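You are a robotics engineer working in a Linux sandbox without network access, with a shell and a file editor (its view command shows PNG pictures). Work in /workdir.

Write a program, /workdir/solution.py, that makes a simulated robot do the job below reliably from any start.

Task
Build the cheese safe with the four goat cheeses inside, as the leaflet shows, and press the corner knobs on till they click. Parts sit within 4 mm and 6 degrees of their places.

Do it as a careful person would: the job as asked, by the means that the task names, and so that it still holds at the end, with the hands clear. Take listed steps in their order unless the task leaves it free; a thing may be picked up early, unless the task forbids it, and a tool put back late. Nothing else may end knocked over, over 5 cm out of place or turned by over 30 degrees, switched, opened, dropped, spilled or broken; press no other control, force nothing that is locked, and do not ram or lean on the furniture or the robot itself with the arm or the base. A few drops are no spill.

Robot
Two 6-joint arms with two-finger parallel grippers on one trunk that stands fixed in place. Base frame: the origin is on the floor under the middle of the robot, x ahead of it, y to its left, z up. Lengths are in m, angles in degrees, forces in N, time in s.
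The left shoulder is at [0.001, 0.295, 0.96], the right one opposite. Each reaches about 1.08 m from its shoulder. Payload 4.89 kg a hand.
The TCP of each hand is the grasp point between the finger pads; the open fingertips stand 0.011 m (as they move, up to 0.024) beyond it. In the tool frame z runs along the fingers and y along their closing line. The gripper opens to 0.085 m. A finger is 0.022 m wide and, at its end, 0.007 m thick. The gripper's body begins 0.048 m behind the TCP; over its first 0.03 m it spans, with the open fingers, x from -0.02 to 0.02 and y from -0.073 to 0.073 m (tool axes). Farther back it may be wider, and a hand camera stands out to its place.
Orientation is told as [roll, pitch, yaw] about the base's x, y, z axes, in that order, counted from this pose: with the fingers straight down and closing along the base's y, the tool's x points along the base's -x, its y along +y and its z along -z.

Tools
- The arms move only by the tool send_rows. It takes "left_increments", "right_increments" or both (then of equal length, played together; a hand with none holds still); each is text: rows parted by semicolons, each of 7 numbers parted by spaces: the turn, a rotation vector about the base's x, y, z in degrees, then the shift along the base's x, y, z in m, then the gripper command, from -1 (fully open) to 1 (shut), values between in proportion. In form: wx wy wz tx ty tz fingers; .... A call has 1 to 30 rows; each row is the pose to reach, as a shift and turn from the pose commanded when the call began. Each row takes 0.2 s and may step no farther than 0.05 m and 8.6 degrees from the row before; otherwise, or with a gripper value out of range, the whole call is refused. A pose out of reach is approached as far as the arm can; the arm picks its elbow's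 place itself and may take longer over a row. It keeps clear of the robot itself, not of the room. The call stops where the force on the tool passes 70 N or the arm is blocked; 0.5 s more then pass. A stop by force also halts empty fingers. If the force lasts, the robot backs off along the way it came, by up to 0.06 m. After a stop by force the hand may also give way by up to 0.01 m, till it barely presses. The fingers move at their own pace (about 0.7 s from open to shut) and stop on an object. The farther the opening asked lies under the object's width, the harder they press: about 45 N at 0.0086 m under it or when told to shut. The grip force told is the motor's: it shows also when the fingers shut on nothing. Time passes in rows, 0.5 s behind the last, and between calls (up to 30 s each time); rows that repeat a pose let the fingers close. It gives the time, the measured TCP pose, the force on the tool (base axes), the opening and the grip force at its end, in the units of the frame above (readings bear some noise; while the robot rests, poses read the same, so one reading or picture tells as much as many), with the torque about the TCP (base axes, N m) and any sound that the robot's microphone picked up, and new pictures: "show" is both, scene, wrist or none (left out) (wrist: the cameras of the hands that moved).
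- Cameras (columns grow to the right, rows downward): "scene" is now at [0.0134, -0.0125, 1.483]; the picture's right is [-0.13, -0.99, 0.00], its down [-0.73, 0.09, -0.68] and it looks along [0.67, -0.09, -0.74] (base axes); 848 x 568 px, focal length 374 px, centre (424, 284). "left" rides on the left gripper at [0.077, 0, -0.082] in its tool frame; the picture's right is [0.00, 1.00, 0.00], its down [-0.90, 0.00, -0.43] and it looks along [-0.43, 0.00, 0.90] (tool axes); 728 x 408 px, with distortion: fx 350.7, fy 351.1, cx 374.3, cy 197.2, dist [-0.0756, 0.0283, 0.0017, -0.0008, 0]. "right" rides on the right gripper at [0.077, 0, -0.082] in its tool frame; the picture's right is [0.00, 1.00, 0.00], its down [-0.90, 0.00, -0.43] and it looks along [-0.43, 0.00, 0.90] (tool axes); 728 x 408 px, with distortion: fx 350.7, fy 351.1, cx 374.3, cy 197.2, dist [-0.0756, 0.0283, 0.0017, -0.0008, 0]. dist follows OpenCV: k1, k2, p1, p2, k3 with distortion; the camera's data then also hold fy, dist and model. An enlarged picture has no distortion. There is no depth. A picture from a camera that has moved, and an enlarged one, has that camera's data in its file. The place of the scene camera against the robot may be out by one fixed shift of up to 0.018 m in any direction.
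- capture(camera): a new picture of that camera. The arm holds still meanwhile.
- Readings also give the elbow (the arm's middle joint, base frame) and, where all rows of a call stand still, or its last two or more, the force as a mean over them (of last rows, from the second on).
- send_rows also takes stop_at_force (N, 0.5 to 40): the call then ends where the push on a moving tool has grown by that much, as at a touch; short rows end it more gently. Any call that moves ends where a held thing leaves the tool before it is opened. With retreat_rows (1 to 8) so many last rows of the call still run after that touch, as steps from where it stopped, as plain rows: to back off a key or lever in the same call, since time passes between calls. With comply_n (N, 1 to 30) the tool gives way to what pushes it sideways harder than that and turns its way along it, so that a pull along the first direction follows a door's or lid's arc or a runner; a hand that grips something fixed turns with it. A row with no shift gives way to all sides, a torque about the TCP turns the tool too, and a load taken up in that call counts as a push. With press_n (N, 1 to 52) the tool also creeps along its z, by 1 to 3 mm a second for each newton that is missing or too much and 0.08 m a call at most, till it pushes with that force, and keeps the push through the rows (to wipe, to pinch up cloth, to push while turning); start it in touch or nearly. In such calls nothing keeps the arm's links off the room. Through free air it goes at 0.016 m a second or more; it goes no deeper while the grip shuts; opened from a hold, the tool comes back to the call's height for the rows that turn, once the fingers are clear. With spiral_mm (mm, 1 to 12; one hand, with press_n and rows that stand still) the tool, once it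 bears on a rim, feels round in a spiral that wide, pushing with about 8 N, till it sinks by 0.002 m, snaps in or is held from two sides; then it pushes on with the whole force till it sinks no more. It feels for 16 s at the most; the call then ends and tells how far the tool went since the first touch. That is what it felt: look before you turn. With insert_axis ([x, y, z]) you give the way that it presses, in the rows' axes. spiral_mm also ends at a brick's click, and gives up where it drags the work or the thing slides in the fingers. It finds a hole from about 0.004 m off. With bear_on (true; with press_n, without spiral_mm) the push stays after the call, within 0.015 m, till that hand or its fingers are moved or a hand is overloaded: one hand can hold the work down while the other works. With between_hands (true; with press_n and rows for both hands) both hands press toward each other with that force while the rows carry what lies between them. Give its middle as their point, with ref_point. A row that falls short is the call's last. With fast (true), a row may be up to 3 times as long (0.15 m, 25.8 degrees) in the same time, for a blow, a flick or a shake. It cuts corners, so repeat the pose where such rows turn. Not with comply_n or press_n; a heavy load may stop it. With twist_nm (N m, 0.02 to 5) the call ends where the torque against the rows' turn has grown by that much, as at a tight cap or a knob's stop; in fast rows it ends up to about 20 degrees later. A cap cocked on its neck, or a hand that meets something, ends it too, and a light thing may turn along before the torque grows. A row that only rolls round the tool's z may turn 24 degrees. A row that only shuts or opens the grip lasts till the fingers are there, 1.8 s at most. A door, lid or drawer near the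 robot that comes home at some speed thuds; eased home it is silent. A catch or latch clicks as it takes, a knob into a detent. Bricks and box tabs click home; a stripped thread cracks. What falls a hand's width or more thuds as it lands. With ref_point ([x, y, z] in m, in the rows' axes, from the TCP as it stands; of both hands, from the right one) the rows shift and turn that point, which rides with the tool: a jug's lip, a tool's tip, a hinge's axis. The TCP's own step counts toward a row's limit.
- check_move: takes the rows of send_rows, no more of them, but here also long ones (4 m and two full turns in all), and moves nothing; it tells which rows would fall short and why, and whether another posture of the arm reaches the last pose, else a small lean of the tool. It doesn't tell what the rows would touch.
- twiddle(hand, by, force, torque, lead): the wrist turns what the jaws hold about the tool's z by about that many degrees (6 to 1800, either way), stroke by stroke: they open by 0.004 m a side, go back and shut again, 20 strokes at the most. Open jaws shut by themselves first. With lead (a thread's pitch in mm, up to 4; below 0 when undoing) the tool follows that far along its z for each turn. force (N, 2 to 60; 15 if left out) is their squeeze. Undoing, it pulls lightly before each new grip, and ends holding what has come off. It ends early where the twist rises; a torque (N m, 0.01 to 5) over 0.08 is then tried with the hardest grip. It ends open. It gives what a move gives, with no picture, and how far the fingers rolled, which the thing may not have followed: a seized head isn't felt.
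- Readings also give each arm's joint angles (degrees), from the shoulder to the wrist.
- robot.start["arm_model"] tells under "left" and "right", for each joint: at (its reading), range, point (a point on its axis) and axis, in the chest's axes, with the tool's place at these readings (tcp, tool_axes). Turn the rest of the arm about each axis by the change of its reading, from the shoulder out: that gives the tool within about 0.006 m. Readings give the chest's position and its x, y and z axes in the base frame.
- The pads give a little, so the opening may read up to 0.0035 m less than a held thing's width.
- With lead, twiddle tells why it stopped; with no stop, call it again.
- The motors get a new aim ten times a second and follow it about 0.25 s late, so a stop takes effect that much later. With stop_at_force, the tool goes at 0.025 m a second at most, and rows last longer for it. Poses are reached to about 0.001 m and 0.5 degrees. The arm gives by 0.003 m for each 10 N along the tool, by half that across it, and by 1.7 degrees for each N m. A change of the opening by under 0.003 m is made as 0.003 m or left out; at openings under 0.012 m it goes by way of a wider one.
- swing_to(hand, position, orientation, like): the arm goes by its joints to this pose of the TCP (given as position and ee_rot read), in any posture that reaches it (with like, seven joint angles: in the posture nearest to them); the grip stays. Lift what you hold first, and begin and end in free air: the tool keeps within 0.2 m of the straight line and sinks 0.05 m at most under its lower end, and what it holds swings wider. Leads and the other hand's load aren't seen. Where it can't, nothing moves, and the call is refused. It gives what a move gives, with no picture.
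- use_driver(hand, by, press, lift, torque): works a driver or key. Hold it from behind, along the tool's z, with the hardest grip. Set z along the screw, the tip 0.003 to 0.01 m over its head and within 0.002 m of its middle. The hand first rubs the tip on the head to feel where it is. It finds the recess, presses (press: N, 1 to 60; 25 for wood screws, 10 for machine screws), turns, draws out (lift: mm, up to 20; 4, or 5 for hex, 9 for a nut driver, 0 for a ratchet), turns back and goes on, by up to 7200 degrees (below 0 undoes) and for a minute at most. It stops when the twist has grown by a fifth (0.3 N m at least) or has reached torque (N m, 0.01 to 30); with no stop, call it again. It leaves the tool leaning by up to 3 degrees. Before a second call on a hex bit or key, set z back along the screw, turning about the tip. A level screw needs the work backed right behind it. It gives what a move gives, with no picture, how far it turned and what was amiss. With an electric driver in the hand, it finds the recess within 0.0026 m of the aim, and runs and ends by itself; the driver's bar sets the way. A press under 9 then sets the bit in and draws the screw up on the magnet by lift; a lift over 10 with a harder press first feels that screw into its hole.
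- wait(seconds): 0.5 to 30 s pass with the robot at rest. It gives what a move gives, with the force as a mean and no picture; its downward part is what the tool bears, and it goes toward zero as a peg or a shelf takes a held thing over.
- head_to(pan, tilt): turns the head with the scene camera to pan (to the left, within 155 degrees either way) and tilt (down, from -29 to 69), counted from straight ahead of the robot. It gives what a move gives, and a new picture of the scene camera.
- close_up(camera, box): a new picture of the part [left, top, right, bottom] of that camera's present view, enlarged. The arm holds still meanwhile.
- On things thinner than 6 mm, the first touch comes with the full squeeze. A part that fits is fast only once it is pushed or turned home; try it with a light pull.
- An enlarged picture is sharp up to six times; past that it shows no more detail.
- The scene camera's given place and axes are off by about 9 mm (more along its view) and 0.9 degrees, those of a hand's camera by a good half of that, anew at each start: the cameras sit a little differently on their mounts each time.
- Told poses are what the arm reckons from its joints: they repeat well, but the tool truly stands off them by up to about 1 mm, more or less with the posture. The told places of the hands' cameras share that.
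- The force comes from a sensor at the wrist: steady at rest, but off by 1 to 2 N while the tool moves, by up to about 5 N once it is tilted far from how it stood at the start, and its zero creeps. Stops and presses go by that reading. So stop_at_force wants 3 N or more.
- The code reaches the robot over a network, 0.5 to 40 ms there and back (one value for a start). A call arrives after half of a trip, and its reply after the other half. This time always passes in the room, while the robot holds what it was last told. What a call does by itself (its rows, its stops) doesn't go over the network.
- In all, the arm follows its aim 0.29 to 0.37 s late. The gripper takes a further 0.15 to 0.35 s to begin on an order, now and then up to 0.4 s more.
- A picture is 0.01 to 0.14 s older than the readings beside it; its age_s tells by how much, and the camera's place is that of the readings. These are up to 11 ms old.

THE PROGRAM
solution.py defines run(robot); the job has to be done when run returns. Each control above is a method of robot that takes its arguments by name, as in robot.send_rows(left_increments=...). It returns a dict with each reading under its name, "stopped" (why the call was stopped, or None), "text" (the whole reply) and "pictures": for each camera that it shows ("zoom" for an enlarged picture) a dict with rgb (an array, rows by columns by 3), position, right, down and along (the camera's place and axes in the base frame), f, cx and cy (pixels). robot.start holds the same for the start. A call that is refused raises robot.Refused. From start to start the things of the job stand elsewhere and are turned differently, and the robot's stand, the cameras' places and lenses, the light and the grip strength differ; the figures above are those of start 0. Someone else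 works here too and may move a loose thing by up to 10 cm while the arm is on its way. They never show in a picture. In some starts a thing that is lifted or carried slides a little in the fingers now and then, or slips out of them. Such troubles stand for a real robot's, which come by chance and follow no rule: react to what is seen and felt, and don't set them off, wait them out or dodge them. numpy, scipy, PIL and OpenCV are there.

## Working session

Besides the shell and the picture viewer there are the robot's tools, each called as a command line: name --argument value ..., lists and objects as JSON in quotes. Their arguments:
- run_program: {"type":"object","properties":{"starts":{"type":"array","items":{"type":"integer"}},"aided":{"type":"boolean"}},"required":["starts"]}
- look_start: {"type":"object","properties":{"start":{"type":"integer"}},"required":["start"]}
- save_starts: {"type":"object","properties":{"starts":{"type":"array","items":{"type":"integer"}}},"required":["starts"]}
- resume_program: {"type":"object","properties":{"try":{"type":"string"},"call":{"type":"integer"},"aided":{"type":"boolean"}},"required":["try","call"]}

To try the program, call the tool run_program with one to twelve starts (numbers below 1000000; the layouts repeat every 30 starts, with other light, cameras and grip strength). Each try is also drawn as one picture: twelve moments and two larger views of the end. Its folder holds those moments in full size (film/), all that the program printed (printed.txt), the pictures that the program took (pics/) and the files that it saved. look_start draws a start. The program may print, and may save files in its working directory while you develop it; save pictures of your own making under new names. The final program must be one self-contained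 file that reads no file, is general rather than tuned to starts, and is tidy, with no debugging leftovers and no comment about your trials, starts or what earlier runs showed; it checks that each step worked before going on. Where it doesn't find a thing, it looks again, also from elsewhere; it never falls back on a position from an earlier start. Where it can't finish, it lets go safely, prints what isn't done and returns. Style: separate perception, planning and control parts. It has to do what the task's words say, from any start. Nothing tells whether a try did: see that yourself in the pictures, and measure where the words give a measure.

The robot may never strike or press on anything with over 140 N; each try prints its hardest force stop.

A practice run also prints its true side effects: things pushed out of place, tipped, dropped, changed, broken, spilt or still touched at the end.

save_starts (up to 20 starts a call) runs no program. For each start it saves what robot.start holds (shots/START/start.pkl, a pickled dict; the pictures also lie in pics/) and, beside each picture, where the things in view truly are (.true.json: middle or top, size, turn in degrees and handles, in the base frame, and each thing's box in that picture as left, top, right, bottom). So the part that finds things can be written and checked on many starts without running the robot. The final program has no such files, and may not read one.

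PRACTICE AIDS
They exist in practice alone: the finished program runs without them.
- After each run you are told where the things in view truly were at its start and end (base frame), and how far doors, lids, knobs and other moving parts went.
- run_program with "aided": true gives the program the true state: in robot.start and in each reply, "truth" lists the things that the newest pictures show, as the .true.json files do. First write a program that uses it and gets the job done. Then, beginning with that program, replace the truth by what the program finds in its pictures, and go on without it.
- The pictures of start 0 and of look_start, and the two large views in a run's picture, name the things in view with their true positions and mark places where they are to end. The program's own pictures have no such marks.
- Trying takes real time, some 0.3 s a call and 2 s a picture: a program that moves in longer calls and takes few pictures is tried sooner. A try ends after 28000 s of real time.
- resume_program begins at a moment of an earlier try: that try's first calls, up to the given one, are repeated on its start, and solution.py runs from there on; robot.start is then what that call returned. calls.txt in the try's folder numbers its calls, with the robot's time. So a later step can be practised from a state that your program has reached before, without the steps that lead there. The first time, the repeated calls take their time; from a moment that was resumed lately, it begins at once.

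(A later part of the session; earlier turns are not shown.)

```bash
cd /workdir; cat src/40_plan.py
```

```text
# ======================================================================================
# Planning
# ======================================================================================

ROW_SHIFT, ROW_TURN = 0.045, 8.2
HOVER = 0.012


def raised(pose, height):
    return shift(height * Z) @ pose


def at_height(pose, other):
    return raised(pose, other[2, 3] - pose[2, 3])


def backed_off(tool, length):
    return tool @ shift(-length * Z)


def stand_off(kind):
    """How far behind its grasp the hand stops to look at a part."""
    return kind.height - kind.hold.height + kind.hold.depth + 0.035


def approach(kind, grip, skew=0):
    """The tool's poses on its way to a grip: where it looks at the part, comes round it, and closes on it."""
    slant = about(fingertip(kind.hold.width) * Z, skew * X) if skew else np.eye(4)
    entry = backed_off(grip, 0.016) @ slant
    return backed_off(entry, stand_off(kind) - 0.016), entry, grip @ slant


def lean_of(tool):
    return tilt_of(tool @ DOWN)


def entry_height(kind):
    """How far above its place a part is brought through the open air."""
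    return HOVER + (PIN_TOP - FLOOR_TOP if kind in (PANEL, FRONT) else kind.travel)


def leaning(spin, lean):
    """The tool turned about the upright, with its fingers leaning away from the camera's side."""
    return turn(spin * Z) @ turn(-lean * Y) @ DOWN


@functools.lru_cache(maxsize=None)
def grips(kind):
    """The tool's poses in the part's frame, by spin and lean, and the leans."""
    hold = kind.hold
    leans = np.arange(hold.leans[0], hold.leans[1] + 1, 5)
    drops = hold.depth * np.cos(np.radians(leans)) + FINGER_HALF_WIDTH * np.abs(np.sin(np.radians(leans)))
    heights = np.maximum(hold.height, hold.lowest + drops)
    return np.array([[backed_off(raised(leaning(spin, lean), height), fingertip(hold.width) - hold.depth)
                      for lean, height in zip(leans, heights)]
                     for spin in np.arange(0, 360, hold.step)]), leans


class Kinematics:
    """The arm's joints for poses of the tool, in the posture that it starts in."""

    LINK_RADIUS = 0.05
    LINK = Shape([block(LINK_RADIUS, LINK_RADIUS, -LINK_RADIUS, LINK_RADIUS)])

    def __init__(self, start, side):
        model = start["arm_model"][side]
        points = np.array(model["point"]) + start["chest position"]
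        sideways = np.array(model["axis"][1])
        tcp = np.array(model["tcp"]) + start["chest position"]
        forward = np.array(model["tool_axes"][2])
        self.shoulder = np.array([*points[0, :2], points[1, 2]])
        self.offset = (points[5] - self.shoulder) @ sideways
        self.span = sum(np.linalg.norm(np.cross(points[b] - points[a], sideways)) for a, b in ((1, 3), (3, 4)))
        self.tool = (tcp - points[5]) @ forward
        self.wrist = np.linalg.norm(tcp - self.tool * forward - points[5])
        self.roll_limit = model["range"][6][1] - 5

    def solve(self, tools):
        """For each pose: the reach to spare, the tool's spin with its turns counted, and points in the arm."""
        axes = tools[..., :3, :3]
        centre = tools[..., :3, 3] - self.tool * axes[..., 2]
        x, y, _ = np.moveaxis(centre - self.shoulder, -1, 0)
        heading = np.arctan2(y, x) - np.arcsin(np.clip(self.offset / np.hypot(x, y), -1, 1))
        sideways = np.stack([-np.sin(heading), np.cos(heading), 0 * heading], axis=-1)
        ahead = unit(np.cross(axes[..., 2], sideways))
        bend = centre - self.wrist * ahead
        forearm = bend - self.offset * sideways
        roll = np.degrees(np.arctan2((axes[..., 1] * ahead).sum(-1), -(axes[..., 0] * ahead).sum(-1)))
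        spare = self.span - np.linalg.norm(forearm - self.shoulder, axis=-1)
        joints = [centre + 0.07 * axes[..., 2], centre, bend, forearm, (2 * forearm + self.shoulder) / 3]
        links = [a + share * (b - a) for a, b in zip(joints, joints[1:]) for share in (0, 0.33, 0.67)]
        wrist_free = (np.abs(roll) < self.roll_limit) & (np.abs((axes[..., 2] * sideways).sum(-1)) < 0.92)
        return np.where(wrist_free, spare, -1), np.degrees(heading) - roll, np.stack(links, axis=-2)

    def bodies(self, tool, opening):
        """The hand and the arm, for the other arm to keep clear of."""
        return [(hand(opening), tool), *((self.LINK, shift(link)) for link in self.solve(tool)[2][1:])]

    def coordinates(self, tool):
        """Position, lean (a level rotation vector) and spin; straight lines in these suit the wrist."""
        upward = -tool[:3, 2]
        lean = unit(np.cross(Z, upward)) * angle_between(Z, upward)
        spin = yaw_of(turn(-lean) @ tool @ DOWN)
        spin += 360 * np.round((self.solve(tool)[1] - spin) / 360)
        return np.array([*tool[:3, 3], *lean[:2], spin])

    @staticmethod
    def poses(coordinates):
        poses = np.tile(np.eye(4), (len(coordinates), 1, 1))
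        poses[:, :3, :3] = (Rotation.from_rotvec(coordinates[:, 3:] * (1, 1, 0), degrees=True)
                            * Rotation.from_rotvec(coordinates[:, 3:] * Z, degrees=True)).as_matrix()
        poses[:, :3, 3] = coordinates[:, :3]
        return poses @ DOWN


class Obstacles:
    """Bodies to keep clear of, with their faces in the base frame."""

    def __init__(self, bodies):
        self.solids = []
        for shape, pose in bodies:
            for solid in shape.solids:
                normals = solid.planes[:, :3] @ pose[:3, :3].T
                corners = apply(pose, solid.corners)
                self.solids.append((normals, solid.planes[:, 3] - normals @ pose[:3, 3],
                                    corners.min(axis=0), corners.max(axis=0)))

    def gaps(self, points, far):
        """How far each point is from the nearest body, up to far."""
        flat = points.reshape(-1, 3)
        gaps = np.full(len(flat), far)
        columns = flat.T.copy()
        for normals, offsets, low, high in self.solids:
            near = np.flatnonzero(columns[2] < high[2] + far)
            for axis in (0, 1):
                values = columns[axis, near]
                near = near[(values > low[axis] - far) & (values < high[axis] + far)]
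            gaps[near] = np.minimum(gaps[near], (flat[near] @ normals.T + offsets).max(axis=1))
        return gaps.reshape(points.shape[:-1])


@dataclass
class Job:
    """One part to be put into one slot or, where it has none, to be set upright."""

    part: Part
    grip: np.ndarray  # the tool in the part's frame
    slot: int = None
    seat: np.ndarray = None  # the part in the floor's frame
    skew: float = 0

    @property
    def kind(self):
        return self.part.kind

    @property
    def opening(self):
        return self.kind.catch.opening if self.slot is None else self.kind.hold.opening

    def approach(self):
        return approach(self.kind, self.part.pose @ self.grip, self.skew)

    def skin(self):
        """Points on the shut hand and the part in it, in the tool's frame."""
        return np.vstack([hand(self.kind.hold.width).skin, apply(inverse(self.grip), self.kind.body.skin)])

    def hover(self, floor):
        """The tool's pose from which the camera sees both the part and its place."""
        above = raised(floor @ self.seat @ self.grip, entry_height(self.kind))
        return shift(-self.kind.aside * unit(above[:3, 0] * (X + Y))) @ above


@dataclass
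class Route:
    line: np.ndarray  # its corners, in the coordinates of Kinematics
    rows: list        # the tool's poses
    cost: float


class Planner:
    """Chooses grasps, viewpoints and routes that the arm reaches without touching anything."""

    SPARE_REACH = 0.006
    IMPOSSIBLE = 1e4

    def __init__(self, kinematics, world):
        self.kinematics = kinematics
        self.world = world

    def obstacles(self, held=None, extra=()):
        """What stands in the way of the empty hand, or of the hand with that part."""
        world = self.world
        others = [(stand.kind.stand, stand.pose) for stand in world.stands] if held else world.helper
        return Obstacles([world.ground, world.leaflet, *world.bodies(held), *others, *extra])

    def lift(self, part, pose):
        """How far the part has to be raised from a pose to get clear of all around it."""
        rises = np.arange(0, 0.2, 0.002)
        points = apply(pose, part.kind.body.skin) + (rises[:, None, None] - 0.004) * Z
        return rises[np.argmax(self.obstacles(part).gaps(points, 0.01).min(axis=1) > 0.0075)]

    def clearance(self, tools, skin, obstacles, far=0.025):
        """The least gap of the skin (points in the tool's frame) and the arm; -1 where out of reach."""
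        spare, _, links = self.kinematics.solve(tools)
        reached = spare > self.SPARE_REACH
        radius = self.kinematics.LINK_RADIUS
        gaps = np.full(spare.shape, -1.0)
        gaps[reached] = np.minimum(obstacles.gaps(apply_each(tools[reached], skin), far).min(axis=-1),
                                   obstacles.gaps(links[reached], far + radius).min(axis=-1) - radius)
        return gaps

    def strain(self, stages, most_lean=65):
        """How bad it is for the arm to reach each tool's pose, in all of its stages."""
        spare = np.min([self.kinematics.solve(stage)[0] for stage in stages], axis=0)
        possible = (spare > self.SPARE_REACH) & (lean_of(stages[0]) < most_lean)
        return np.where(possible, 1500 * np.maximum(0.03 - spare, 0), self.IMPOSSIBLE)

    def add_crowding(self, costs, tools, skin, obstacles, wanted, least=0.002):
        """Raises the costs of those poses that leave less room than is wanted."""
        possible = costs < self.IMPOSSIBLE
        gaps = self.clearance(tools[possible], skin, obstacles, wanted)
        costs[possible] += np.where(gaps >= least, 2000 * (wanted - gaps), self.IMPOSSIBLE)

    def grip_costs(self, kind, pose, rise, obstacles):
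        """How bad each grip is for a part that stands at the pose and is lifted or lowered by rise."""
        tools = pose @ grips(kind)[0]
        stages = [tools, *(backed_off(tools, length) for length in (0.008, 0.025, stand_off(kind))),
                  raised(tools, rise)]
        costs = self.strain(stages)
        for stage, wanted in zip(stages, (0.002, 0.008, 0.008, 0.016)):
            self.add_crowding(costs, stage, hand(kind.hold.opening).skin, obstacles, wanted)
        return costs, self.kinematics.solve(tools)[1]

    def jobs(self, parts, here):
        """Ways to put one of these parts, all of one kind, into a free slot, the best first.

        Parts are shared out so that the last slot can still be filled when the others are.
        """
        world, kind = self.world, parts[0].kind
        (tools, leans), slots = grips(kind), world.free_slots(kind)
        picks = [self.grip_costs(kind, part.pose, self.lift(part, part.pose), self.obstacles()) for part in parts]
        filled = self.obstacles(parts[0], [(kind.body, world.floor @ kind.slots[slot]) for slot in slots])
        places = [self.grip_costs(kind, world.floor @ kind.slots[slot], entry_height(kind), filled) for slot in slots]
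        turns = np.arange(0, 360, kind.symmetry or kind.hold.step)
        spin_now = self.kinematics.solve(here)[1]
        totals = np.empty((len(parts), len(slots), len(turns), *tools.shape[:2]))
        for i, j, k in np.ndindex(totals.shape[:3]):
            pick_cost, pick_spin = picks[i]
            place_cost, place_spin = (np.roll(values, -round(turns[k] / kind.hold.step), axis=0)
                                      for values in places[j])
            totals[i, j, k] = (pick_cost + place_cost + np.abs(leans) + 0.3 * np.abs(place_spin - pick_spin)
                               + 0.05 * np.abs(pick_spin - spin_now))
        shared = np.full(totals.shape[:2], 500.0)
        shared[linear_sum_assignment(np.minimum(totals.min(axis=(2, 3, 4)), self.IMPOSSIBLE))] = 0
        shared += 600 * np.array([[distance(part.pose, world.floor)] for part in parts])
        totals += shared[:, :, None, None, None]
        offered = set()
        for flat in np.argsort(totals, axis=None)[:np.sum(totals < self.IMPOSSIBLE)]:
            i, j, k, spin, lean = np.unravel_index(flat, totals.shape)
            manner = i, spin * kind.hold.step // 60
            if manner not in offered:
                offered.add(manner)
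                note("job", kind.name, slots[j], turns[k], spin * kind.hold.step, leans[lean], totals.flat[flat])
                yield totals.flat[flat], Job(parts[i], tools[spin, lean], slots[j],
                                             kind.slots[slots[j]] @ turn(turns[k] * Z))

    def choose(self, parts, here):
        """The best job for one of these parts, counting the way to its slot, or None."""
        options = []
        for count, (cost, job) in enumerate(self.jobs(parts, here) if parts else ()):
            if count >= 20 or len(options) >= 3 or any(total < cost + 60 for total, _ in options):
                break
            lifted = raised(job.part.pose @ job.grip, self.lift(job.part, job.part.pose))
            route = self.carry_route(job, lifted, job.hover(self.world.floor))
            if route:
                options.append((cost + 2 * route.cost, job))
                note("option", route.cost, len(route.rows))
        return min(options, key=lambda option: option[0])[1] if options else None

    def carry_route(self, job, start, goal, extra=()):
        return self.route(start, goal, job.skin(), self.obstacles(job.part, extra), inverse(job.grip)[:3, 3])

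    def knob_press(self, slot):
        """The pose in which the shut fingers stand on the knob in this slot, or None."""
        seat = self.world.floor @ KNOB.slots[slot]
        tools = seat @ grips(KNOB)[0]
        tools[..., :3, 3] = apply(seat, KNOB.height * Z) - fingertip(0.0) * tools[..., :3, 2]
        costs = self.strain([tools, raised(tools, 2 * HOVER)]) + lean_of(tools)
        return tools[np.unravel_index(costs.argmin(), costs.shape)] if costs.min() < self.IMPOSSIBLE else None

    def viewpoint(self, target, heading, lean, obstacles, height):
        """A pose over the target with the camera on it, at about that heading, lean and height; or None."""
        swings, tilts, heights = np.array(list(itertools.product(
            np.arange(-180, 180, 15), np.arange(-20, 41, 10), height - np.array((0, 0.03, 0.06))))).T
        tools = np.array([leaning(heading + swing, tilt) for swing, tilt in zip(swings, tilts)])
        cameras, sights = tools[:, :3, :3] @ CAMERA_PLACE, tools[:, :3, :3] @ turn(-17 * Y)[:3, 2]
        tools[:, :3, 3] = target - cameras + sights * ((heights + cameras[:, 2]) / sights[:, 2])[:, None]
        gaps = self.clearance(tools, hand(FULL_OPENING).skin, obstacles)
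        usable = (gaps > 0.02) & (self.kinematics.solve(tools)[0] > 0.015)
        costs = 0.3 * np.abs(swings) + np.abs(tilts - lean) - 300 * heights + self.IMPOSSIBLE * ~usable
        return tools[np.argmin(costs)] if usable.any() else None

    @staticmethod
    def detours(start, goal, count):
        """Lines of six corners from start to goal: straight, over the top, and round about."""
        upward, way = np.eye(6)[2], goal - start
        lines = [[start] * 3 + [goal] * 3]
        for top in max(start[2], goal[2]) + np.arange(0, 0.25, 0.02):
            above = start + (top - start[2]) * upward, goal + (top - goal[2]) * upward
            for share in (0, 0.2, 0.4, 0.6):
                climb = above[0] + share * (above[1] - above[0])
                lines.append([start, climb + (start[2] - top) * upward, climb, above[1], goal, goal])
        generator = np.random.default_rng(0)
        rises = generator.uniform(0, 0.16, (count, 2, 1)) * generator.integers(0, 2, (count, 2, 1))
        vias = start + np.sort(generator.uniform(-0.3, 1.3, (count, 2))).clip(0, 1)[..., None] * way
        vias[..., :2] += generator.normal(0, 0.05, (count, 1, 2)) + generator.normal(0, 0.025, (count, 2, 2))
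        vias[..., 2] += 0.18 * generator.uniform(0, 1, (count, 1)) ** 2
        vias[::2, 0, 2] = start[2] + rises[::2, 0, 0]
        ends = np.array([start, goal]) + rises * upward
        return np.array(lines + [[start, first, *via, last, goal] for (first, last), via in zip(ends, vias)])

    def efforts(self, lines, load):
        """The rows that each line takes. They count more where a load (a point in the tool's frame)
        is high up, or could fall off the table."""
        legs = np.diff(lines, axis=1)
        rows = np.ceil(np.maximum(np.linalg.norm(legs[..., :3], axis=2) / ROW_SHIFT,
                                  np.linalg.norm(legs[..., 3:], axis=2) / ROW_TURN) - 0.01)
        rows += 0.7 * (rows > 0)
        if load is not None:
            board, places = self.world.board, self.kinematics.poses(lines.reshape(-1, 6)) @ (*load, 1)
            _, across, height = apply(inverse(board.pose), places[:, :3]).T
            risks = (25 * height + 150 * np.maximum(board.ys[0] + 0.04 - across, 0)).reshape(lines.shape[:2])
            rows *= 1 + (risks[:, 1:] + risks[:, :-1]) / 2
        return rows.sum(axis=1)

    def route(self, start, goal, skin, obstacles, load=None):
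        """A quick way from start to goal with room to spare, or None."""
        kinematics = self.kinematics
        ends = kinematics.coordinates(start), kinematics.coordinates(goal)
        end_gaps = self.clearance(np.array([start, goal]), skin, obstacles)

        def room(samples):
            gaps = self.clearance(kinematics.poses(samples), skin, obstacles)
            unavoidable = np.minimum(*(gap + 0.25 * np.linalg.norm(samples[:, :3] - end[:3], axis=1)
                                       for gap, end in zip(end_gaps, ends)))
            return np.min(gaps[gaps < unavoidable - 0.001], initial=0.025)

        def improved(best, lines):
            for effort, line in sorted(zip(self.efforts(lines, load), lines), key=lambda pair: pair[0]):
                if best and effort > best.cost:
                    break
                rows = to_rows(line)
                steps = np.arange(0.25, len(rows) - 0.99, 0.25)
                samples = np.column_stack([np.interp(steps, np.arange(len(rows)), column) for column in rows.T])
                for stride in (7, 1):
                    least = room(samples[stride // 2::stride])
                    cost = effort + 1000 * (0.025 - least)
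                    if least < 0.005 or best and cost > best.cost:
                        break
                else:
                    best = Route(line, list(kinematics.poses(rows[1:])), cost)
            return best

        best = improved(None, self.detours(*ends, 200)) or improved(None, self.detours(*ends, 1000))
        generator = np.random.default_rng(0)
        for _ in range(6 if best and load is not None else 0):
            best = improved(best, variations(best.line, generator))
        return best


def variations(line, generator, count=40):
    """Lines like this one, with some of the inner corners moved a little or toward a neighbour."""
    lines = np.tile(line, (count, 1, 1))
    lines[:, 1:-1, :3] += generator.normal(0, 0.015, (count, 4, 3)) * generator.integers(0, 2, (count, 4, 1))
    for other in lines:
        corner = generator.integers(1, 5)
        other[corner] += min(generator.uniform(0, 2), 1) * (other[corner + generator.choice((-1, 1))] - other[corner])
    return lines


def to_rows(line):
    """Cuts a line of corners into rows; the arm waits a row at each sharp corner so as not to cut it."""
    rows, previous = [line[0]], np.zeros(3)
    for start, end in zip(line, line[1:]):
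        step = end - start
        size = max(np.linalg.norm(step[:3]) / ROW_SHIFT, np.linalg.norm(step[3:]) / ROW_TURN)
        if size < 0.01:
            continue
        if previous.any() and angle_between(previous, step[:3]) > 35:
            rows.append(start)
        rows += list(np.linspace(start, end, int(np.ceil(size)) + 1)[1:])
        previous = step[:3]
    return np.array(rows + [line[-1]] * (len(rows) == 1))
```

```bash
cd /workdir; cat src/42_rescue.py src/50_arm.py
```

```text
def gaps_to(shape, pose, tools, opening):
    """How near the hand comes to a body in each of the tool's poses."""
    return Obstacles([(shape, pose)]).gaps(apply_each(tools, hand(opening).skin), 0.02).min(axis=-1)


@functools.lru_cache(maxsize=None)
def catches(kind):
    """The grips for a fallen part, their skews, their approaches, and how unsafe each is."""
    catch, options = kind.catch, []
    for place, lean, depth, skew in itertools.product(catch.places, catch.leans, catch.depths, catch.skews):
        grip = backed_off(place @ leaning(0, lean), fingertip(kind.hold.width) - depth)
        lever = np.linalg.norm(place[:3, 3] - kind.shape.centre)
        awkward = 0 if kind.stand else 2 * max(abs(lean) - 60, 0)
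        options.append((grip, skew, approach(kind, grip, skew),
                        6000 * (catch.depths[0] - depth) + abs(skew) + 300 * lever + awkward))
    columns = [np.array(column) for column in zip(*options)]
    fitting = gaps_to(kind.body, np.eye(4), columns[2], catch.opening).min(axis=1) > 0
    return [column[fitting] for column in columns]


def wide_opening(kind):
    return kind.hold.width + 0.035


@functools.lru_cache(maxsize=None)
def side_grips(kind):
    """The grips, level or from a little above, with which the other hand leaves the top of a part free."""
    tools = np.array([backed_off(place @ leaning(0, lean), fingertip(kind.hold.width) - kind.catch.depths[0])
                      for place in kind.catch.places for lean in kind.catch.leans])
    usual, leans = grips(kind)
    room = [gaps_to(hand(kind.hold.opening), grip, tools, kind.hold.width) for grip in usual[:, leans == 0][:, 0]]
    camera_below = tools[:, 2, 0] < 0
    return tools[camera_below & (np.abs(lean_of(tools) - 75) < 16) & (np.median(room, axis=0) > 0.012)]


@functools.lru_cache(maxsize=None)
def attitudes():
    """The tool spun and leant in all ways, up to nearly level."""
    leans = [0 * X, *(lean * axis for lean in (20, 40, 60, 80) for axis in circle(1, 0, sides=12))]
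    return np.array([turn(lean) @ leaning(spin, 0) for lean in leans for spin in range(0, 360, 20)])


class Rescue(Planner):
    """Plans how a fallen part gets upright again.

    A squat part is put down on the board the right way up. A tall one is given to the other hand, which holds it
    upright to be taken anew. A panel that lies flat is first dragged out over the edge of the board.
    """

    DRAG_OPENING = 0.06

    def __init__(self, kinematics, helper_kinematics, world):
        super().__init__(kinematics, world)
        self.helper = Planner(helper_kinematics, world)

    def catch(self, part, pose):
        """The best job that takes a part as it lies at the pose and lets it be set upright, or None."""
        kind, world = part.kind, self.world
        tools, skews, ways, unsafety = catches(kind)
        looks, entries, closings = np.moveaxis(pose @ ways, 1, 0)
        costs = unsafety + 0.5 * lean_of(closings) + self.strain([closings, looks, raised(closings, 0.08)], 61)
        ground, bodies = Obstacles([world.ground]), Obstacles([world.leaflet, *world.bodies(part)])
        skin = hand(kind.catch.opening).skin
        for stage, points in ((closings, skin), (closings, hand(kind.hold.width).skin), (entries, skin)):
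            self.add_crowding(costs, stage, points, ground, 0.002, least=0.0003)
        for stage, wanted in ((closings, 0.008), (entries, 0.008), (looks, 0.014)):
            self.add_crowding(costs, stage, skin, bodies, wanted, least=0.001)
        note("catches", kind.name, int(np.sum(costs < self.IMPOSSIBLE)), costs.min())
        for index in np.argsort(costs)[:min(np.sum(costs < self.IMPOSSIBLE), 30)]:
            job = Job(part, tools[index], skew=skews[index])
            if (self.meeting(job) if kind.stand else self.rest(job)) is not None:
                note("catch", job, costs[index], closings[index])
                return job
        return None

    def rest(self, job):
        """The pose in which the part in hand is best put down, or None."""
        part, kind, world = job.part, job.kind, self.world
        if not part.views:
            return part.pose
        if kind.stand:
            poses = np.array([stand.pose @ turn(angle * Z) for stand in world.stands for angle in
                              range(0, 360, kind.lookalike) if stand.kind is kind and not any(
                                  world.stands_in(other, stand) for other in world.loose if other is not part)])
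            costs = np.zeros(len(poses))
        else:
            poses, costs = self.clear_places(job)
        if not len(poses):
            return None
        tools = poses @ job.grip
        costs += self.strain([tools, backed_off(tools, stand_off(kind)), raised(tools, 0.03)], 61)
        costs += 0.2 * lean_of(tools) + 0.05 * np.abs(self.kinematics.solve(tools)[1])
        costs[np.argsort(costs)[400:]] = self.IMPOSSIBLE
        bodies = Obstacles([world.leaflet, *world.bodies(part)])
        for stage in (tools, backed_off(tools, stand_off(kind))):
            self.add_crowding(costs, stage, hand(job.opening).skin, bodies, 0.02, least=0.005)
        return poses[costs.argmin()] if costs.min() < self.IMPOSSIBLE else None

    def clear_places(self, job):
        """Poses on bare spots of the board from which the part in hand comes to stand if let go, and their costs."""
        kind, board = job.kind, self.world.board
        spots = replace(board, pitch=0.03).grid().reshape(-1, 3)
        inside = -box(board.xs, board.ys, (-1, 1)).gap(apply(inverse(board.pose), spots))
        room = np.minimum(Obstacles(self.world.bodies(job.part)).gaps(spots + 0.005 * Z, 0.2), inside) - kind.half_width
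        costs = 100 * np.linalg.norm(spots - job.part.middle, axis=1) - 1500 * np.minimum(room, 0.06)
        best = [index for index in np.argsort(costs)[:16] if room[index] > 0.005]
        options = []
        for tilt in (0, 10, -10, 20, -20, 30, -30):
            pose = turn(tilt * job.grip[:3, 1])
            part_low = apply(pose, kind.body.corners)[:, 2].min()
            hand_low = apply(pose @ job.grip, hand(kind.hold.width).corners)[:, 2].min()
            fall = max(part_low - hand_low, 0)
            options += [(shift(spots[index] + (fall - part_low) * Z) @ turn(spin * Z) @ pose,
                         costs[index] + 3 * abs(tilt) + 4000 * fall)
                        for index in best for spin in range(0, 360, 20) if fall < 0.008]
        return np.array([pose for pose, _ in options]), np.array([cost for _, cost in options])

    def meeting_place(self):
        """A point high over that end of the board which is on the other arm's side."""
        board = self.world.board
        return apply(board.pose, (board.xs[0] + 0.14, np.mean(board.ys), 0.29))

    def meeting(self, job):
        """The part's pose and the other hand's grip for handing over the part in hand, or None."""
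        kind, takes = job.kind, side_grips(job.kind)
        room = [*(gaps_to(hand(kind.hold.width), job.grip, backed_off(takes, length), wide_opening(kind))
                  for length in (0, 0.03, 0.06)),
                gaps_to(hand(job.opening), backed_off(job.grip, 0.03), takes, kind.hold.width)]
        room = np.min(room, axis=0)
        takes, room = takes[room > 0.006], room[room > 0.006]
        if not len(takes):
            return None
        poses = attitudes() @ inverse(job.grip)
        poses[:, :3, 3] = self.meeting_place() - poses[:, :3, :3] @ kind.shape.centre
        givers, takers = poses @ job.grip, poses[:, None] @ takes
        costs = self.ease(self, givers)[:, None] + self.ease(self.helper, takers) + 3000 * (0.02 - room)
        costs += 0.3 * np.abs(lean_of(takers) - 70) + (0.3 * lean_of(givers) + 0.1 * tilt_of(poses))[:, None]
        obstacles = self.obstacles(job.part)
        for flat in np.argsort(costs, axis=None)[:min(np.sum(costs < self.IMPOSSIBLE), 60)]:
            i, j = np.unravel_index(flat, costs.shape)
            arm = self.obstacles(job.part, self.kinematics.bodies(givers[i], kind.hold.width)[1:])
            coming = np.array([takers[i, j], backed_off(takers[i, j], 0.07)])
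            if (self.helper.clearance(coming, hand(wide_opening(kind)).skin, arm).min() > 0.015
                    and self.clearance(givers[i:i + 1], job.skin(), obstacles).min() > 0.015):
                note("meeting", costs[i, j], room[j], lean_of(givers[i]), lean_of(takers[i, j]), takes[j][:3, 3])
                return poses[i], takes[j]
        return None

    @staticmethod
    def ease(planner, tools):
        """How bad each pose is for an arm that is to move about there."""
        spins = planner.kinematics.solve(tools)[1]
        return planner.strain([tools, backed_off(tools, 0.07)], 101) + 0.1 * np.abs(spins)

    def showing(self, job, here):
        """The poses, nearest first, in which the other hand holds its part about upright at the meeting place."""
        upright = [shift(self.meeting_place() - job.kind.shape.centre) @ turn(yaw * Z) @ job.grip
                   for yaw in range(0, 360, 15)]
        tools = np.array([tool @ turn(roll * Z) for tool in upright for roll in (0, 14, -14)])
        costs = self.ease(self.helper, tools) + 5 * tilt_of(tools @ inverse(job.grip))
        costs += [angle_between(tool[:3, 2], here[:3, 2]) for tool in tools]
        self.helper.add_crowding(costs, tools, job.skin(), self.obstacles(job.part), 0.025, least=0.01)
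        return tools[np.argsort(costs)[:np.sum(costs < self.IMPOSSIBLE)]]

    def drag(self, part):
        """The tool's poses that drag a flat panel by its gauze to where it can be caught, and its pose there; or None."""
        kind, world = part.kind, self.world
        if not kind.gauze or abs(part.pose[2, 1]) < 0.99 or not 0 < part.middle[2] - world.board.pose[2, 3] < 0.012:
            return None
        bodies = Obstacles([world.leaflet, *world.bodies(part)])
        rim = kind.body.skin[np.abs(kind.body.skin[:, 1]) > 0.003]
        rim = apply(part.pose, rim[kind.gauze.gap(rim * (X + Z)) > 0.005])
        needed = min(bodies.gaps(rim, 0.006).min() - 0.001, 0.005)
        on_top = backed_off(shift(part.middle + 0.002 * Z) @ attitudes()[:18], fingertip(self.DRAG_OPENING))
        goals = self.overhangs(part)
        generator, tried = np.random.default_rng(0), 0
        for bend in (0, 0.03, 0.03, 0.06, 0.06, 0.06):
            for goal in goals[:]:
                via = goal * generator.uniform(0.2, 0.8, 3) + generator.normal(0, bend, 3) if bend else goal / 2
                line = np.array([0 * goal, via, goal])
                moves = np.array([shift(step * (X + Y)) @ about(part.middle, step[2] * Z) for step in
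                                  np.vstack([np.linspace(*line[:2], 9), np.linspace(*line[1:], 9)[1:]])])
                gaps = bodies.gaps(apply_each(moves, rim), 0.006).min(axis=1)
                if gaps.min() < needed or gaps[4:].min() < 0.004:
                    continue
                tools = moves[:, None] @ on_top
                room = self.clearance(tools, hand(self.DRAG_OPENING).skin, bodies).min(axis=0)
                if room.max() < 0.005:
                    continue
                if self.catch(part, moves[-1] @ part.pose):
                    best = np.argmax(room - 1e-5 * np.abs(self.kinematics.solve(tools[0])[1]))
                    return tools[::8, best], moves[-1] @ part.pose
                goals = [other for other in goals if other is not goal]
                tried += 1
                if tried > 12:
                    return None
        return None

    def overhangs(self, part):
        """The moves (x, y, turn), shortest first, after which a flat panel stands out over an edge of the board."""
        board, moves = self.world.board, []
        askew = yaw_of(inverse(board.pose) @ part.pose)
        for angle in (-askew + np.arange(0, 360, 90) + 180) % 360 - 180:
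            corners = apply(inverse(board.pose) @ about(part.middle, angle * Z) @ part.pose, part.kind.body.corners)
            low, high = (np.array([board.xs, board.ys]).T - (corners.min(axis=0)[:2], corners.max(axis=0)[:2]))
            xs, ys = (np.linspace(a, b, int((b - a) / 0.025) + 2) for a, b in zip(low, high))
            shifts = [*((x, low[1] - 0.025) for x in xs), *((x, y) for x in (low[0] - 0.025, high[0] + 0.025) for y in ys)]
            moves += [np.array([*board.pose[:2, :2] @ offset, angle]) for offset in shifts if abs(angle) < 135]
        return sorted(moves, key=lambda move: np.hypot(*move[:2]) + 0.001 * abs(move[2]))


# ======================================================================================
# Control
# ======================================================================================

class Mishap(Exception):
    """A step went wrong; the text says how."""


def steps(start, goal, length=0.049):
    """The poses of a straight move, no farther apart than a row may be."""
    rotation, vector = difference(start, goal)
    count = int(np.ceil(max(np.linalg.norm(vector) / length, np.linalg.norm(rotation) / 8.5, 0.5)))
    return [displaced(start, rotation * share, vector * share) for share in np.arange(1, count + 1) / count]


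def nearest_on(line, pose):
    """The pose on a line of poses that is nearest to this one."""
    options = []
    for start, end in zip(line, line[1:]):
        rotation, vector = difference(start, end)
        share = np.clip((pose - start)[:3, 3] @ vector / max(vector @ vector, 1e-12), 0, 1)
        options.append(displaced(start, share * rotation, share * vector))
    return min(options, key=lambda option: distance(option, pose))


class Arm:
    """One arm with its gripper and its camera."""

    CALL_ROWS = 30

    def __init__(self, robot, side):
        self.robot = robot
        self.side = side
        self.readings = robot.start
        self.aim = self.pose  # the commanded pose, which rows count from
        self.opening = FULL_OPENING
        self.mount = np.eye(4)
        self.strength = 45.0  # the full grip's force
        self.sounds = collections.Counter()

    def reading(self, name):
        return self.readings[f"{self.side}_{name}"]

    @property
    def pose(self):
        rotation = Rotation.from_euler("xyz", self.reading("ee_rot"), degrees=True)
        return frame(rotation.as_matrix(), self.reading("position")) @ DOWN

    @property
    def width(self):
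        return self.reading("gripper_width")

    def holds(self, kind, force=1.0):
        return abs(self.width - kind.hold.width) < 0.003 and self.reading("gripper_force") > force

    def play(self, *poses, **options):
        """Moves through the poses, and tells whether that went without a stop."""
        rows = [row for a, b in zip([self.aim, *poses], poses) for row in steps(a, b)]
        fingers_command = 1 - 2 * self.opening / FULL_OPENING
        start = self.aim
        for first in range(0, len(rows), self.CALL_ROWS):
            batch = rows[first:first + self.CALL_ROWS]
            text = ";".join(" ".join(f"{value:.5f}" for value in np.r_[(*difference(start, row), fingers_command)])
                            for row in batch)
            self.readings = self.robot.send_rows(**{f"{self.side}_increments": text}, **options)
            for heard in re.findall(r"heard:(.*)", self.readings["text"]):
                self.sounds.update(re.findall(r"\w+", heard.replace("click", "snap")))
            if self.readings["stopped"]:
                self._reckon_aim(nearest_on([start, *batch], self.pose))
                return False
            start = batch[-1]
        self._reckon_aim(start)
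        return True

    def _reckon_aim(self, expected):
        """The joints stick a little, so small misses are taken over only in part."""
        rotation, vector = difference(expected, self.pose)
        share = 0.25 if np.linalg.norm(vector) < 0.003 and np.linalg.norm(rotation) < 1.5 else 1
        self.aim = displaced(expected, share * rotation, share * vector)

    def move(self, *poses):
        """Moves through the poses, in what should be free air."""
        for way in (poses, poses[-1:]):
            if not self.play(*way):
                raise Mishap(f"the arm was {self.readings['stopped']}")
            if distance(self.pose, poses[-1]) < 0.003:
                return
        raise Mishap("the arm fell short of its aim")

    def push_down(self, goal, force):
        """Goes over the goal and down to it and beyond, until something bears that force."""
        self.play(at_height(goal, self.aim), raised(goal, -0.005 - 0.0008 * force), stop_at_force=force)
        return self.pose[2, 3] - goal[2, 3]

    def set_opening(self, opening):
        self.opening = opening
        self.play(self.aim)

    def grip(self, kind):
        """Closes the fingers on a part, gently if it is soft, and tells whether they hold it."""
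        hold = kind.hold
        if hold.squeeze is None:
            self.set_opening(0.0)
            self.strength = max(self.reading("gripper_force"), 15.0)
        else:
            self.set_opening(hold.width - max(0.0022, 0.0006 + 0.0095 * hold.squeeze / self.strength))
            for _ in range(4):
                before = self.width
                if self.play(self.aim) and abs(self.width - before) < 0.0005:
                    break
        return self.holds(kind, force=2.5)

    def look(self):
        picture = self.robot.capture(camera=self.side)["pictures"][self.side]
        return View({**picture, "position": apply(self.pose, CAMERA_PLACE)}, self.mount,
                    [(fingers(round(self.width, 3)), self.pose)])
```

```bash
cd /workdir; cat src/60_build.py; cat dev/harness.py dev/build.py
```

```text
class Builder:
    """Carries out the leaflet's steps, and checks each."""

    PARKED = shift((0.45, 0.35, 1.1)) @ DOWN
    # Places along the board, with the camera's heading and lean, from which it is overlooked.
    STATIONS = ((0.03, 30, 10), (0.4, 45, 20), (0.28, 60, 10), (0.12, 135, 0), (-0.15, 165, 0), (-0.31, 105, 0),
                (-0.3, 45, 10))
    MORE_STATIONS = ((-0.1, 20, 10), (0.2, 10, 10), (0, 90, 0), (-0.4, 90, 0))
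    SEARCH_ORDER = (ROOF, RACK, CHEESE, FRONT, PANEL, POST, KNOB)
    # For each new look at a part that hasn't gone in: where around its place it is tried.
    PROBES = (((0, 0),), ((0, 0), (1.5, 0), (-1.5, 0), (0, 1.5), (0, -1.5)),
              ((0, 0), (1.7, 1.7), (-1.7, -1.7), (1.7, -1.7), (-1.7, 1.7), (3, 0), (-3, 0), (0, 3), (0, -3)),
              ((0, 0),))
    PATIENCE = 8  # mishaps with one kind of part

    def __init__(self, robot):
        self.robot = robot
        self.arm = Arm(robot, "right")
        self.kinematics = Kinematics(robot.start, "right")
        self.world = self.planner = None
        self.job = None  # the job whose part is between the fingers
        self.knob_presses = {}  # for each slot, the tool on its knob's top, in the floor's frame

    def build(self):
        Arm(self.robot, "left").move(self.PARKED)
        self.survey()
        for kind in LEAFLET_STEPS:
            self.fill(kind)
        self.review(KNOB)
        self.fill(KNOB)
        self.secure_knobs()

    def unfinished(self):
        """The parts that aren't in their places, in words."""
        counts = [(kind, len(self.world.free_slots(kind) if self.world else kind.slots)) for kind in LEAFLET_STEPS]
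        return ", ".join(f"{count} x {kind.name}" for kind, count in counts if count)

    def fill(self, kind):
        """Puts in all the parts of one kind."""
        mishaps = 0
        while self.world.free_slots(kind):
            note("checkpoint", self)
            try:
                self.pick(kind)
                self.place(self.job)
            except Mishap as mishap:
                mishaps += 1
                self.let_go()
                if mishaps > self.PATIENCE:
                    raise
                print(f"Trying again: {mishap}.")
                note("mishap", str(mishap))
                self.review(kind)

    # ---- Looking ----

    def find_work(self):
        """The board, roughly, from the head's camera."""
        for direction in (None, (0, 45), (-30, 45), (30, 45)):
            reply = (self.robot.capture(camera="scene") if direction is None
                     else self.robot.head_to(pan=direction[0], tilt=direction[1]))
            view = View(reply["pictures"]["scene"])
            floor = find_floor(view)
            if floor is not None:
                return find_board([view], floor)
        raise Mishap("the safe's floor wasn't found")

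    def travel(self, goal, opening, obstacles):
        route = self.planner.route(self.arm.aim, goal, hand(max(opening, self.arm.opening)).skin, obstacles)
        if route is None:
            raise Mishap("there is no free way for the hand")
        self.arm.opening = opening
        self.arm.move(*route.rows)

    def overlook(self, along, heading, lean):
        """A view of the board at this place along it, from above whatever is missing and may stand there."""
        board, obstacles = self.world.board, self.planner.obstacles(extra=self.world.unknown())
        goal = self.planner.viewpoint(apply(board.pose, along * X), yaw_of(board.pose) + heading, lean, obstacles)
        if goal is None:
            raise Mishap("the board can't be overlooked")
        self.travel(goal, FULL_OPENING, obstacles)
        return self.arm.look()

    def calibrate(self, views):
        """Measures the safe's floor, and by it the true place of the hand's camera."""
        for view in views:
            floor = find_floor(view)
            if floor is not None:
                fit = calibrate(FLOOR.shape, floor, views)
                self.arm.mount = views[0].mount
                note("mount", self.arm.mount, fit)
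                if fit.convincing:
                    return levelled(fit.pose)
        raise Mishap("the safe's floor couldn't be measured from near by")

    def survey(self):
        """Finds the board, the safe's floor and all the parts."""
        self.world = world = World(self.find_work())
        self.planner = Planner(self.kinematics, world)
        views = [self.overlook(*station) for station in self.STATIONS]
        world.set_board(find_board(views, self.calibrate(views)))
        for station in (*self.MORE_STATIONS, None):
            for kind in self.SEARCH_ORDER:
                if kind in (ROOF, POST):
                    world.align(views)
                world.search(kind, views)
            if world.read_label(views) and not world.unknown() or station is None:
                break
            views.append(self.overlook(*station))
        note("surveyed", world)

    def look_for(self, kind):
        """Finds the missing parts of a kind, from the nearest stations first."""
        world = self.world
        along = apply(inverse(world.board.pose), self.arm.pose[:3, 3])[0]
        stations = sorted(self.STATIONS + self.MORE_STATIONS, key=lambda station: abs(station[0] - along))
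        views = []
        for count, station in enumerate(stations, 1):
            views.append(self.overlook(*station))
            world.align(views[-1:])
            if count % 2 == 0 or count == len(stations):
                world.search(kind, views, world.levels(kind), 2 if count < len(stations) else 1)
            if not world.missing(kind) and (kind is not FRONT or world.read_label(views)):
                return
        raise Mishap(f"a {kind.name} isn't to be found")

    def review(self, kind):
        """Looks from above at where the safe stands, and at which parts of this kind are in it."""
        for heading in (60, 120, 15):
            along = apply(inverse(self.world.board.pose), self.world.floor[:3, 3])[0]
            views = [self.overlook(along, heading, 0)]
            fit = self.world.measure_safe(views)
            if fit.convincing:
                self.world.take_stock(kind, fit.pose, views)
                return
        raise Mishap("the safe isn't to be found")

    # ---- Taking a part ----

    def pick(self, kind):
        """Closes the fingers on a loose part of this kind, and makes it the job in hand."""
        arm, world = self.arm, self.world
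        for _ in range(8):
            if world.missing(kind):
                self.look_for(kind)
            job = self.planner.choose(kind, arm.aim)
            if job is None:
                raise Mishap(f"no {kind.name} can be reached")
            expected = job.part.pose
            self.travel(backed_off(expected @ job.grip, stand_off(kind)), kind.hold.opening, self.planner.obstacles())
            views = [arm.look()]
            fit = world.measure_loose(job.part, views)
            note("loose", kind.name, fit, expected)
            as_planned = distance(expected, fit.pose) < 0.006 and abs(yaw_of(inverse(expected) @ fit.pose)) < 8
            if not world.notice_moves(views, job.part) and fit.convincing and as_planned:
                if self.grasp(job):
                    self.job = job
                    return
                self.release(kind, backed_off(fit.pose @ job.grip, stand_off(kind)))
                fit = world.measure_loose(job.part, [arm.look()])
                note("loose", kind.name, fit, expected)
        raise Mishap(f"no {kind.name} could be taken")

    def grasp(self, job):
        """Goes down round the part and closes the fingers; tells whether they hold it."""
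        arm, kind = self.arm, job.kind
        grasp = job.part.pose @ job.grip
        if not arm.play(backed_off(grasp, stand_off(kind) - 0.02), grasp, stop_at_force=4):
            return False
        if not arm.grip(kind):
            return False
        rotation, vector = difference(np.eye(4), inverse(grasp) @ arm.pose)
        job.grip = job.grip @ displaced(np.eye(4), rotation * Y, vector * (X + Z))
        return True

    def release(self, kind, goal=None):
        """Opens the fingers and draws the hand back along them."""
        arm = self.arm
        arm.opening, self.job = kind.hold.opening, None
        arm.move(arm.aim, *steps(arm.aim, backed_off(arm.aim, stand_off(kind)) if goal is None else goal, 0.025))

    def let_go(self):
        """Frees the hand; a part that it still holds is set down where it came from."""
        arm, job = self.arm, self.job
        if job is None:
            return
        if not arm.holds(job.kind):
            self.job = None
            self.world.lose(job.part)
            arm.set_opening(job.kind.hold.opening)
            return
        back = job.part.pose @ job.grip
        try:
            self.carry(job, raised(back, self.planner.lift(job.part)))
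            self.lower(job, back, self.planner.lift(job.part) - HOVER, self.PROBES[1])
        except Mishap:
            arm.push_down(at_height(arm.aim, back), 3)
            self.world.lose(job.part)
        self.release(job.kind)

    # ---- Putting it in ----

    def place(self, job):
        """Carries the part in hand to its slot, puts it in, and checks that it sits there."""
        arm, world, kind = self.arm, self.world, job.kind
        self.carry(job, job.hover(world.floor))
        arm.sounds["snap"], finish = 0, self.click_on if kind is KNOB else self.press_home
        for probes in self.PROBES:
            seated = self.line_up(job)
            if self.lower(job, seated, kind.travel, probes if kind.travel else probes[:1]) and finish(job, seated):
                break
            arm.move(*steps(arm.aim, raised(seated, entry_height(kind)), 0.01), job.hover(world.floor))
        else:
            raise Mishap(f"the {kind.name} doesn't go in")
        world.lose(job.part)
        world.built.append((kind, job.slot))
        self.release(kind)
        views = [arm.look()]
        fit = world.measure_safe(views)
        world.take_stock(kind, fit.pose if fit.convincing else world.floor, views)
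        if (kind, job.slot) not in world.built:
            raise Mishap(f"the {kind.name} didn't stay in its place")

    def carry(self, job, goal):
        """Lifts the part clear of what it stands in, and takes it to the goal."""
        arm = self.arm
        for _ in range(3):
            stands_at = arm.aim @ inverse(job.grip)
            lifted = raised(arm.aim, self.planner.lift(Part(job.kind, stands_at)))
            route = self.planner.carry_route(job, lifted, goal)
            if route is None:
                raise Mishap(f"there is no free way for the {job.kind.name}")
            if arm.play(*steps(arm.aim, lifted, 0.008), lifted, *route.rows, goal):
                return
            self.check_grip(job, arm.look())
        raise Mishap(f"the arm was {arm.readings['stopped']}")

    def check_grip(self, job, view):
        """Makes sure that the part is still in the hand, and measures how it sits there."""
        if not self.arm.holds(job.kind):
            raise Mishap(f"the {job.kind.name} has slipped out of the fingers")
        tool = self.arm.pose
        fit = measure_held(job.kind, job.grip, tool, [view], self.world.bodies(job.part))
        note("held", job, fit, tool, self.world)
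        if fit.convincing:
            job.grip = inverse(fit.pose) @ tool

    def line_up(self, job):
        """Holds the part over its place by what the camera shows of both. Returns the tool's pose at the seat."""
        arm, world = self.arm, self.world
        for _ in range(4):
            view = arm.look()
            self.check_grip(job, view)
            safe = world.measure_safe([view], job.part, [(job.kind.body, arm.pose @ inverse(job.grip))])
            note("safe", safe, job, arm.pose)
            if safe.quality < 0.5:
                raise Mishap("the safe isn't where it was")
            hover = job.hover(safe.pose)
            rotation, vector = difference(arm.pose, hover)
            if np.linalg.norm(vector) < 0.005 and np.linalg.norm(rotation) < 2:
                break
            self.carry(job, hover)
        return safe.pose @ job.seat @ job.grip

    def lower(self, job, seated, travel, probes):
        """Lowers the part at each probe (mm aside) in turn; tells whether it got past the rim of its place."""
        arm, kind = self.arm, job.kind
        if np.linalg.norm((arm.aim - seated)[:2, 3]) > 0.01:
            arm.move(at_height(seated, arm.aim))
        for probe in probes:
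            gap = arm.push_down(shift(self.world.floor[:3, :2] @ probe / 1000) @ seated, kind.force)
            note("gap", kind.name, probe, gap)
            if not arm.holds(kind):
                raise Mishap(f"the {kind.name} has slipped out of the fingers")
            if gap < max(travel - 0.004, 0.0025):
                return True
            arm.move(raised(arm.aim, 0.006))
        return False

    def press_home(self, job, seated):
        """Presses the part on where it stands proud, and tells whether it is at its seat."""
        arm, kind = self.arm, job.kind
        gap = arm.pose[2, 3] - seated[2, 3]
        if kind.travel and gap > 0.0015:
            gap = arm.push_down(at_height(arm.aim, seated), kind.press)
            note("pressed", kind.name, gap)
        return gap < 0.0025

    def click_on(self, job, seated):
        """Makes a knob click. Where the fingers slid on it first, their shut tips press it on."""
        arm = self.arm
        if not arm.sounds["snap"] and arm.pose[2, 3] - seated[2, 3] > 0.0035:
            return False
        top = apply(self.world.floor @ job.seat, KNOB.height * Z)
        on_top = backed_off(frame(arm.aim[:3, :3], top), fingertip(0.0))
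        self.knob_presses[job.slot] = inverse(self.world.floor) @ on_top
        if not arm.sounds["snap"]:
            self.world.lose(job.part)
            self.release(KNOB, raised(on_top, HOVER))
            arm.set_opening(0.0)
            self.press_knob(on_top)
        return True

    def press_knob(self, on_top):
        gap = self.arm.push_down(on_top, KNOB.press)
        note("pressed from above", gap, self.arm.sounds)
        if not self.arm.sounds["snap"] and gap > 0.002:
            self.arm.move(backed_off(self.arm.aim, 0.03))
            raise Mishap("the knob doesn't click")

    def secure_knobs(self):
        """Presses all the knobs once more if one was heard to come loose."""
        if not self.arm.sounds.pop("pop", 0):
            return
        for press in self.knob_presses.values():
            on_top = self.world.floor @ press
            self.travel(raised(on_top, 2 * HOVER), 0.0, self.planner.obstacles())
            self.arm.sounds["snap"] = 0
            self.press_knob(on_top)
            self.arm.move(raised(on_top, 4 * HOVER))


def run(robot):
    builder = Builder(robot)
    try:
        builder.build()
    except Mishap as mishap:
        print(f"Stopped because {mishap}. Not in place: {builder.unfinished() or 'nothing that is known of'}.")
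    else:
        print("The cheese safe is built.")


# ---- development harness ----
import pickle as _pk, time as _time, traceback as _tb, base64 as _b64, zlib as _zl
np.set_printoptions(precision=4,suppress=True,linewidth=250)
_KINDS={k.name:k for k in (FLOOR,*LEAFLET_STEPS)}
_NAMES={'rack':'drying rack','cheese':'goat cheese','post':'grooved post','gauze panel':'gauze panel','front panel':'front panel','roof':'safe roof','knob':'corner knob','floor':'cheese safe floor'}
class _S: n=0; log=None; truth=[]; verbose=False; notes=[]; t=0; quiet=False; cpu=0
def _log(*a,show=False):
    s=' '.join(str(x) for x in a)
    if _S.log: _S.log.write(s+'\n'); _S.log.flush()
    if (show or _S.verbose) and not _S.quiet: print(s)
def _d(a,b):
    r,v=difference(a,b); R=a[:3,:3].T
    return '(%.1f %.1f %.1f mm; %.1f %.1f %.1f)'%(*(1000*R@v),*(R@r))
def _true(name,pose,kind=None):
    k=_KINDS[name]; c=apply(pose,k.height/2*Z)
    T=[t for t in _S.truth if t['name']==_NAMES[name]]
    if not T: return ''
    t=min(T,key=lambda t:np.linalg.norm(c-t['centre']))
    e=1000*pose[:3,:3].T@(c-t['centre'])
    return 'err(%.1f %.1f %.1f; yaw %.1f tilt %s)'%(*e,(yaw_of(pose)-t['yaw']+180)%360-180,t['tilt'])
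def _state(b):
    w=b.world
    return dict(mount=b.arm.mount,opening=b.arm.opening,strength=b.arm.strength,board=(w.board.pose,w.board.xs,w.board.ys),floor=w.floor,built=[(k.name,s) for k,s in w.built],
                loose=[(p.kind.name,p.pose) for p in w.loose],stands=[(p.kind.name,p.pose) for p in w.stands],kin=b.kinematics.__dict__)
def _restore(b,s):
    b.kinematics.__dict__.update(s['kin']); b.arm.mount=s['mount']; b.arm.opening=s['opening']; b.arm.strength=s.get('strength',45)
    w=b.world=World(Area(*s['board'])); w.floor=s['floor']; b.planner=Planner(b.kinematics,w)
    w.built=[(_KINDS[k],i) for k,i in s['built']]; w.loose=[Part(_KINDS[k],p) for k,p in s['loose']]; w.stands=[Part(_KINDS[k],p) for k,p in s['stands']]
def note(tag,*a):
    _S.notes.append((_S.n,tag,*a))
    if tag=='checkpoint':
        if _S.rec: _pk.dump(('checkpoint',_S.n,_state(a[0])),_S.rec); _S.rec.flush()
        _log('== call',_S.n,'t %.0f cpu %.0f'%(_S.t,_time.process_time()),'built',len(a[0].world.built))
    elif tag=='mount': _log('mount',_d(np.eye(4),a[0]),'q %.2f'%a[1].quality,'floor',a[1].pose[:3,3],_true('floor',a[1].pose),show=True)
    elif tag=='surveyed':
        w=a[0]; _log('found',{k.name[:5]:len(w.loose_parts(k)) for k in LEAFLET_STEPS},show=True)
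        for p in w.loose: _log('  ',p.kind.name,(inverse(w.floor)@p.pose)[:3,3],round(yaw_of(inverse(w.floor)@p.pose),1),_true(p.kind.name,p.pose))
    elif tag=='loose': _log(' loose',a[0],'q %.2f/%.0f'%(a[1].quality,a[1].length),_d(a[2],a[1].pose),_true(a[0],a[1].pose))
    elif tag=='placed': _log(' placed',a[0],a[3],'q %.2f/%.0f'%(a[1].quality,a[1].length),_d(a[2],a[1].pose),_true(a[0],a[2]))
    elif tag=='held':
        job,held,tool,w=a; name=job.kind.name
        _log(' held',name,'q %.2f/%.0f'%(held.quality,held.length),'vs grip',_d(tool@inverse(job.grip),held.pose),_true(name,held.pose))
    elif tag=='safe':
        safe,job,tool=a
        _log(' safe q %.2f/%.0f'%(safe.quality,safe.length),_true('floor',safe.pose),'part vs seat',_d(safe.pose@job.seat,tool@inverse(job.grip)))
    elif tag=='route': pass
    else: _log(' ',tag,*[round(float(x),4) if isinstance(x,(float,np.floating)) else x for x in a],show=False)
_S.rec=None
class _Recorder:
    def __init__(s,robot):
        s._r=robot; s.start=robot.start; s.Refused=robot.Refused; s._save('start',{},robot.start)
    def _save(s,name,kw,r):
        if r.get('truth'): _S.truth=r['truth']
        _S.t=r.get('t',_S.t)
        if _S.rec:
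            q=dict(r); q['pictures']={c:{**p,'rgb':cv2.imencode('.png',np.ascontiguousarray(p['rgb']),[cv2.IMWRITE_PNG_COMPRESSION,1])[1]} for c,p in (r.get('pictures') or {}).items()}
            _pk.dump((name,kw,q),_S.rec); _S.rec.flush()
        if 'right_position' in r and name!='start':
            ex=[l for l in r['text'].split('\n') if not l.startswith(('left_','right_','chest','head','t:','right joints','left joints','stopped'))]
            rows=kw.get('right_increments','').split(';')
            _log('   #%d %.1f %s n%d'%(_S.n,r['t'],name,len(rows)),{k:v for k,v in kw.items() if 'incr' not in k} or '',r['right_position'],r['right_ee_rot'],'F',r['right_ft_force'],'M',r['right_moment'],'w',r['right_gripper_width'],r['right_gripper_force'],(r['stopped'] or '')[:90],ex or '')
        elif name!='start': _log('   #%d %s'%(_S.n,name))
    def __getattr__(s,name):
        def call(**kw):
            _S.n+=1
            r=getattr(s._r,name)(**kw); s._save(name,kw,r); return r
        return call
_run=run
def run(robot):
    _S.log=open('log.txt','w'); _S.rec=open('rec.pkl','wb')
    if _RESUME:
        state=_pk.loads(_zl.decompress(_b64.b64decode(_RESUME)))
        Builder.survey=lambda b:_restore(b,state); Builder.PARKED=Arm(robot,'left').pose
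        robot.start.setdefault('arm_model',None); Kinematics.__init__=lambda *a:None
    try: _run(_Recorder(robot))
    except Exception: _log(_tb.format_exc(),show=True)
    _log('end: calls',_S.n,'t',_S.t,'cpu %.0f'%_time.process_time(),show=True)
"""python dev/build.py final | dev [--resume TRY CALL] [--patch file]"""
import glob,sys,re,pickle,base64,zlib
src=''.join(open(f).read() for f in sorted(glob.glob('/workdir/src/*.py')))
a=sys.argv[1:]
if a[0]=='final':
    src=''.join(l for l in src.splitlines(True) if not re.match(r'\s*note\(',l))
else:
    res=''
    if '--resume' in a:
        i=a.index('--resume'); f=open(f'/workdir/runs/{a[i+1]}/rec.pkl','rb'); st=None
        while True:
            try: e=pickle.load(f)
            except EOFError: break
            if e[0]=='checkpoint' and e[1]==int(a[i+2]): st=e[2]
        res=base64.b64encode(zlib.compress(pickle.dumps(st))).decode(); assert st
    src+=open('/workdir/dev/harness.py').read()+f'\n_RESUME={res!r}\n'
    if '--patch' in a: src+=open(a[a.index('--patch')+1]).read()
compile(src,'solution.py','exec'); open('/workdir/solution.py','w').write(src); print(len(src.splitlines()),'lines')
```

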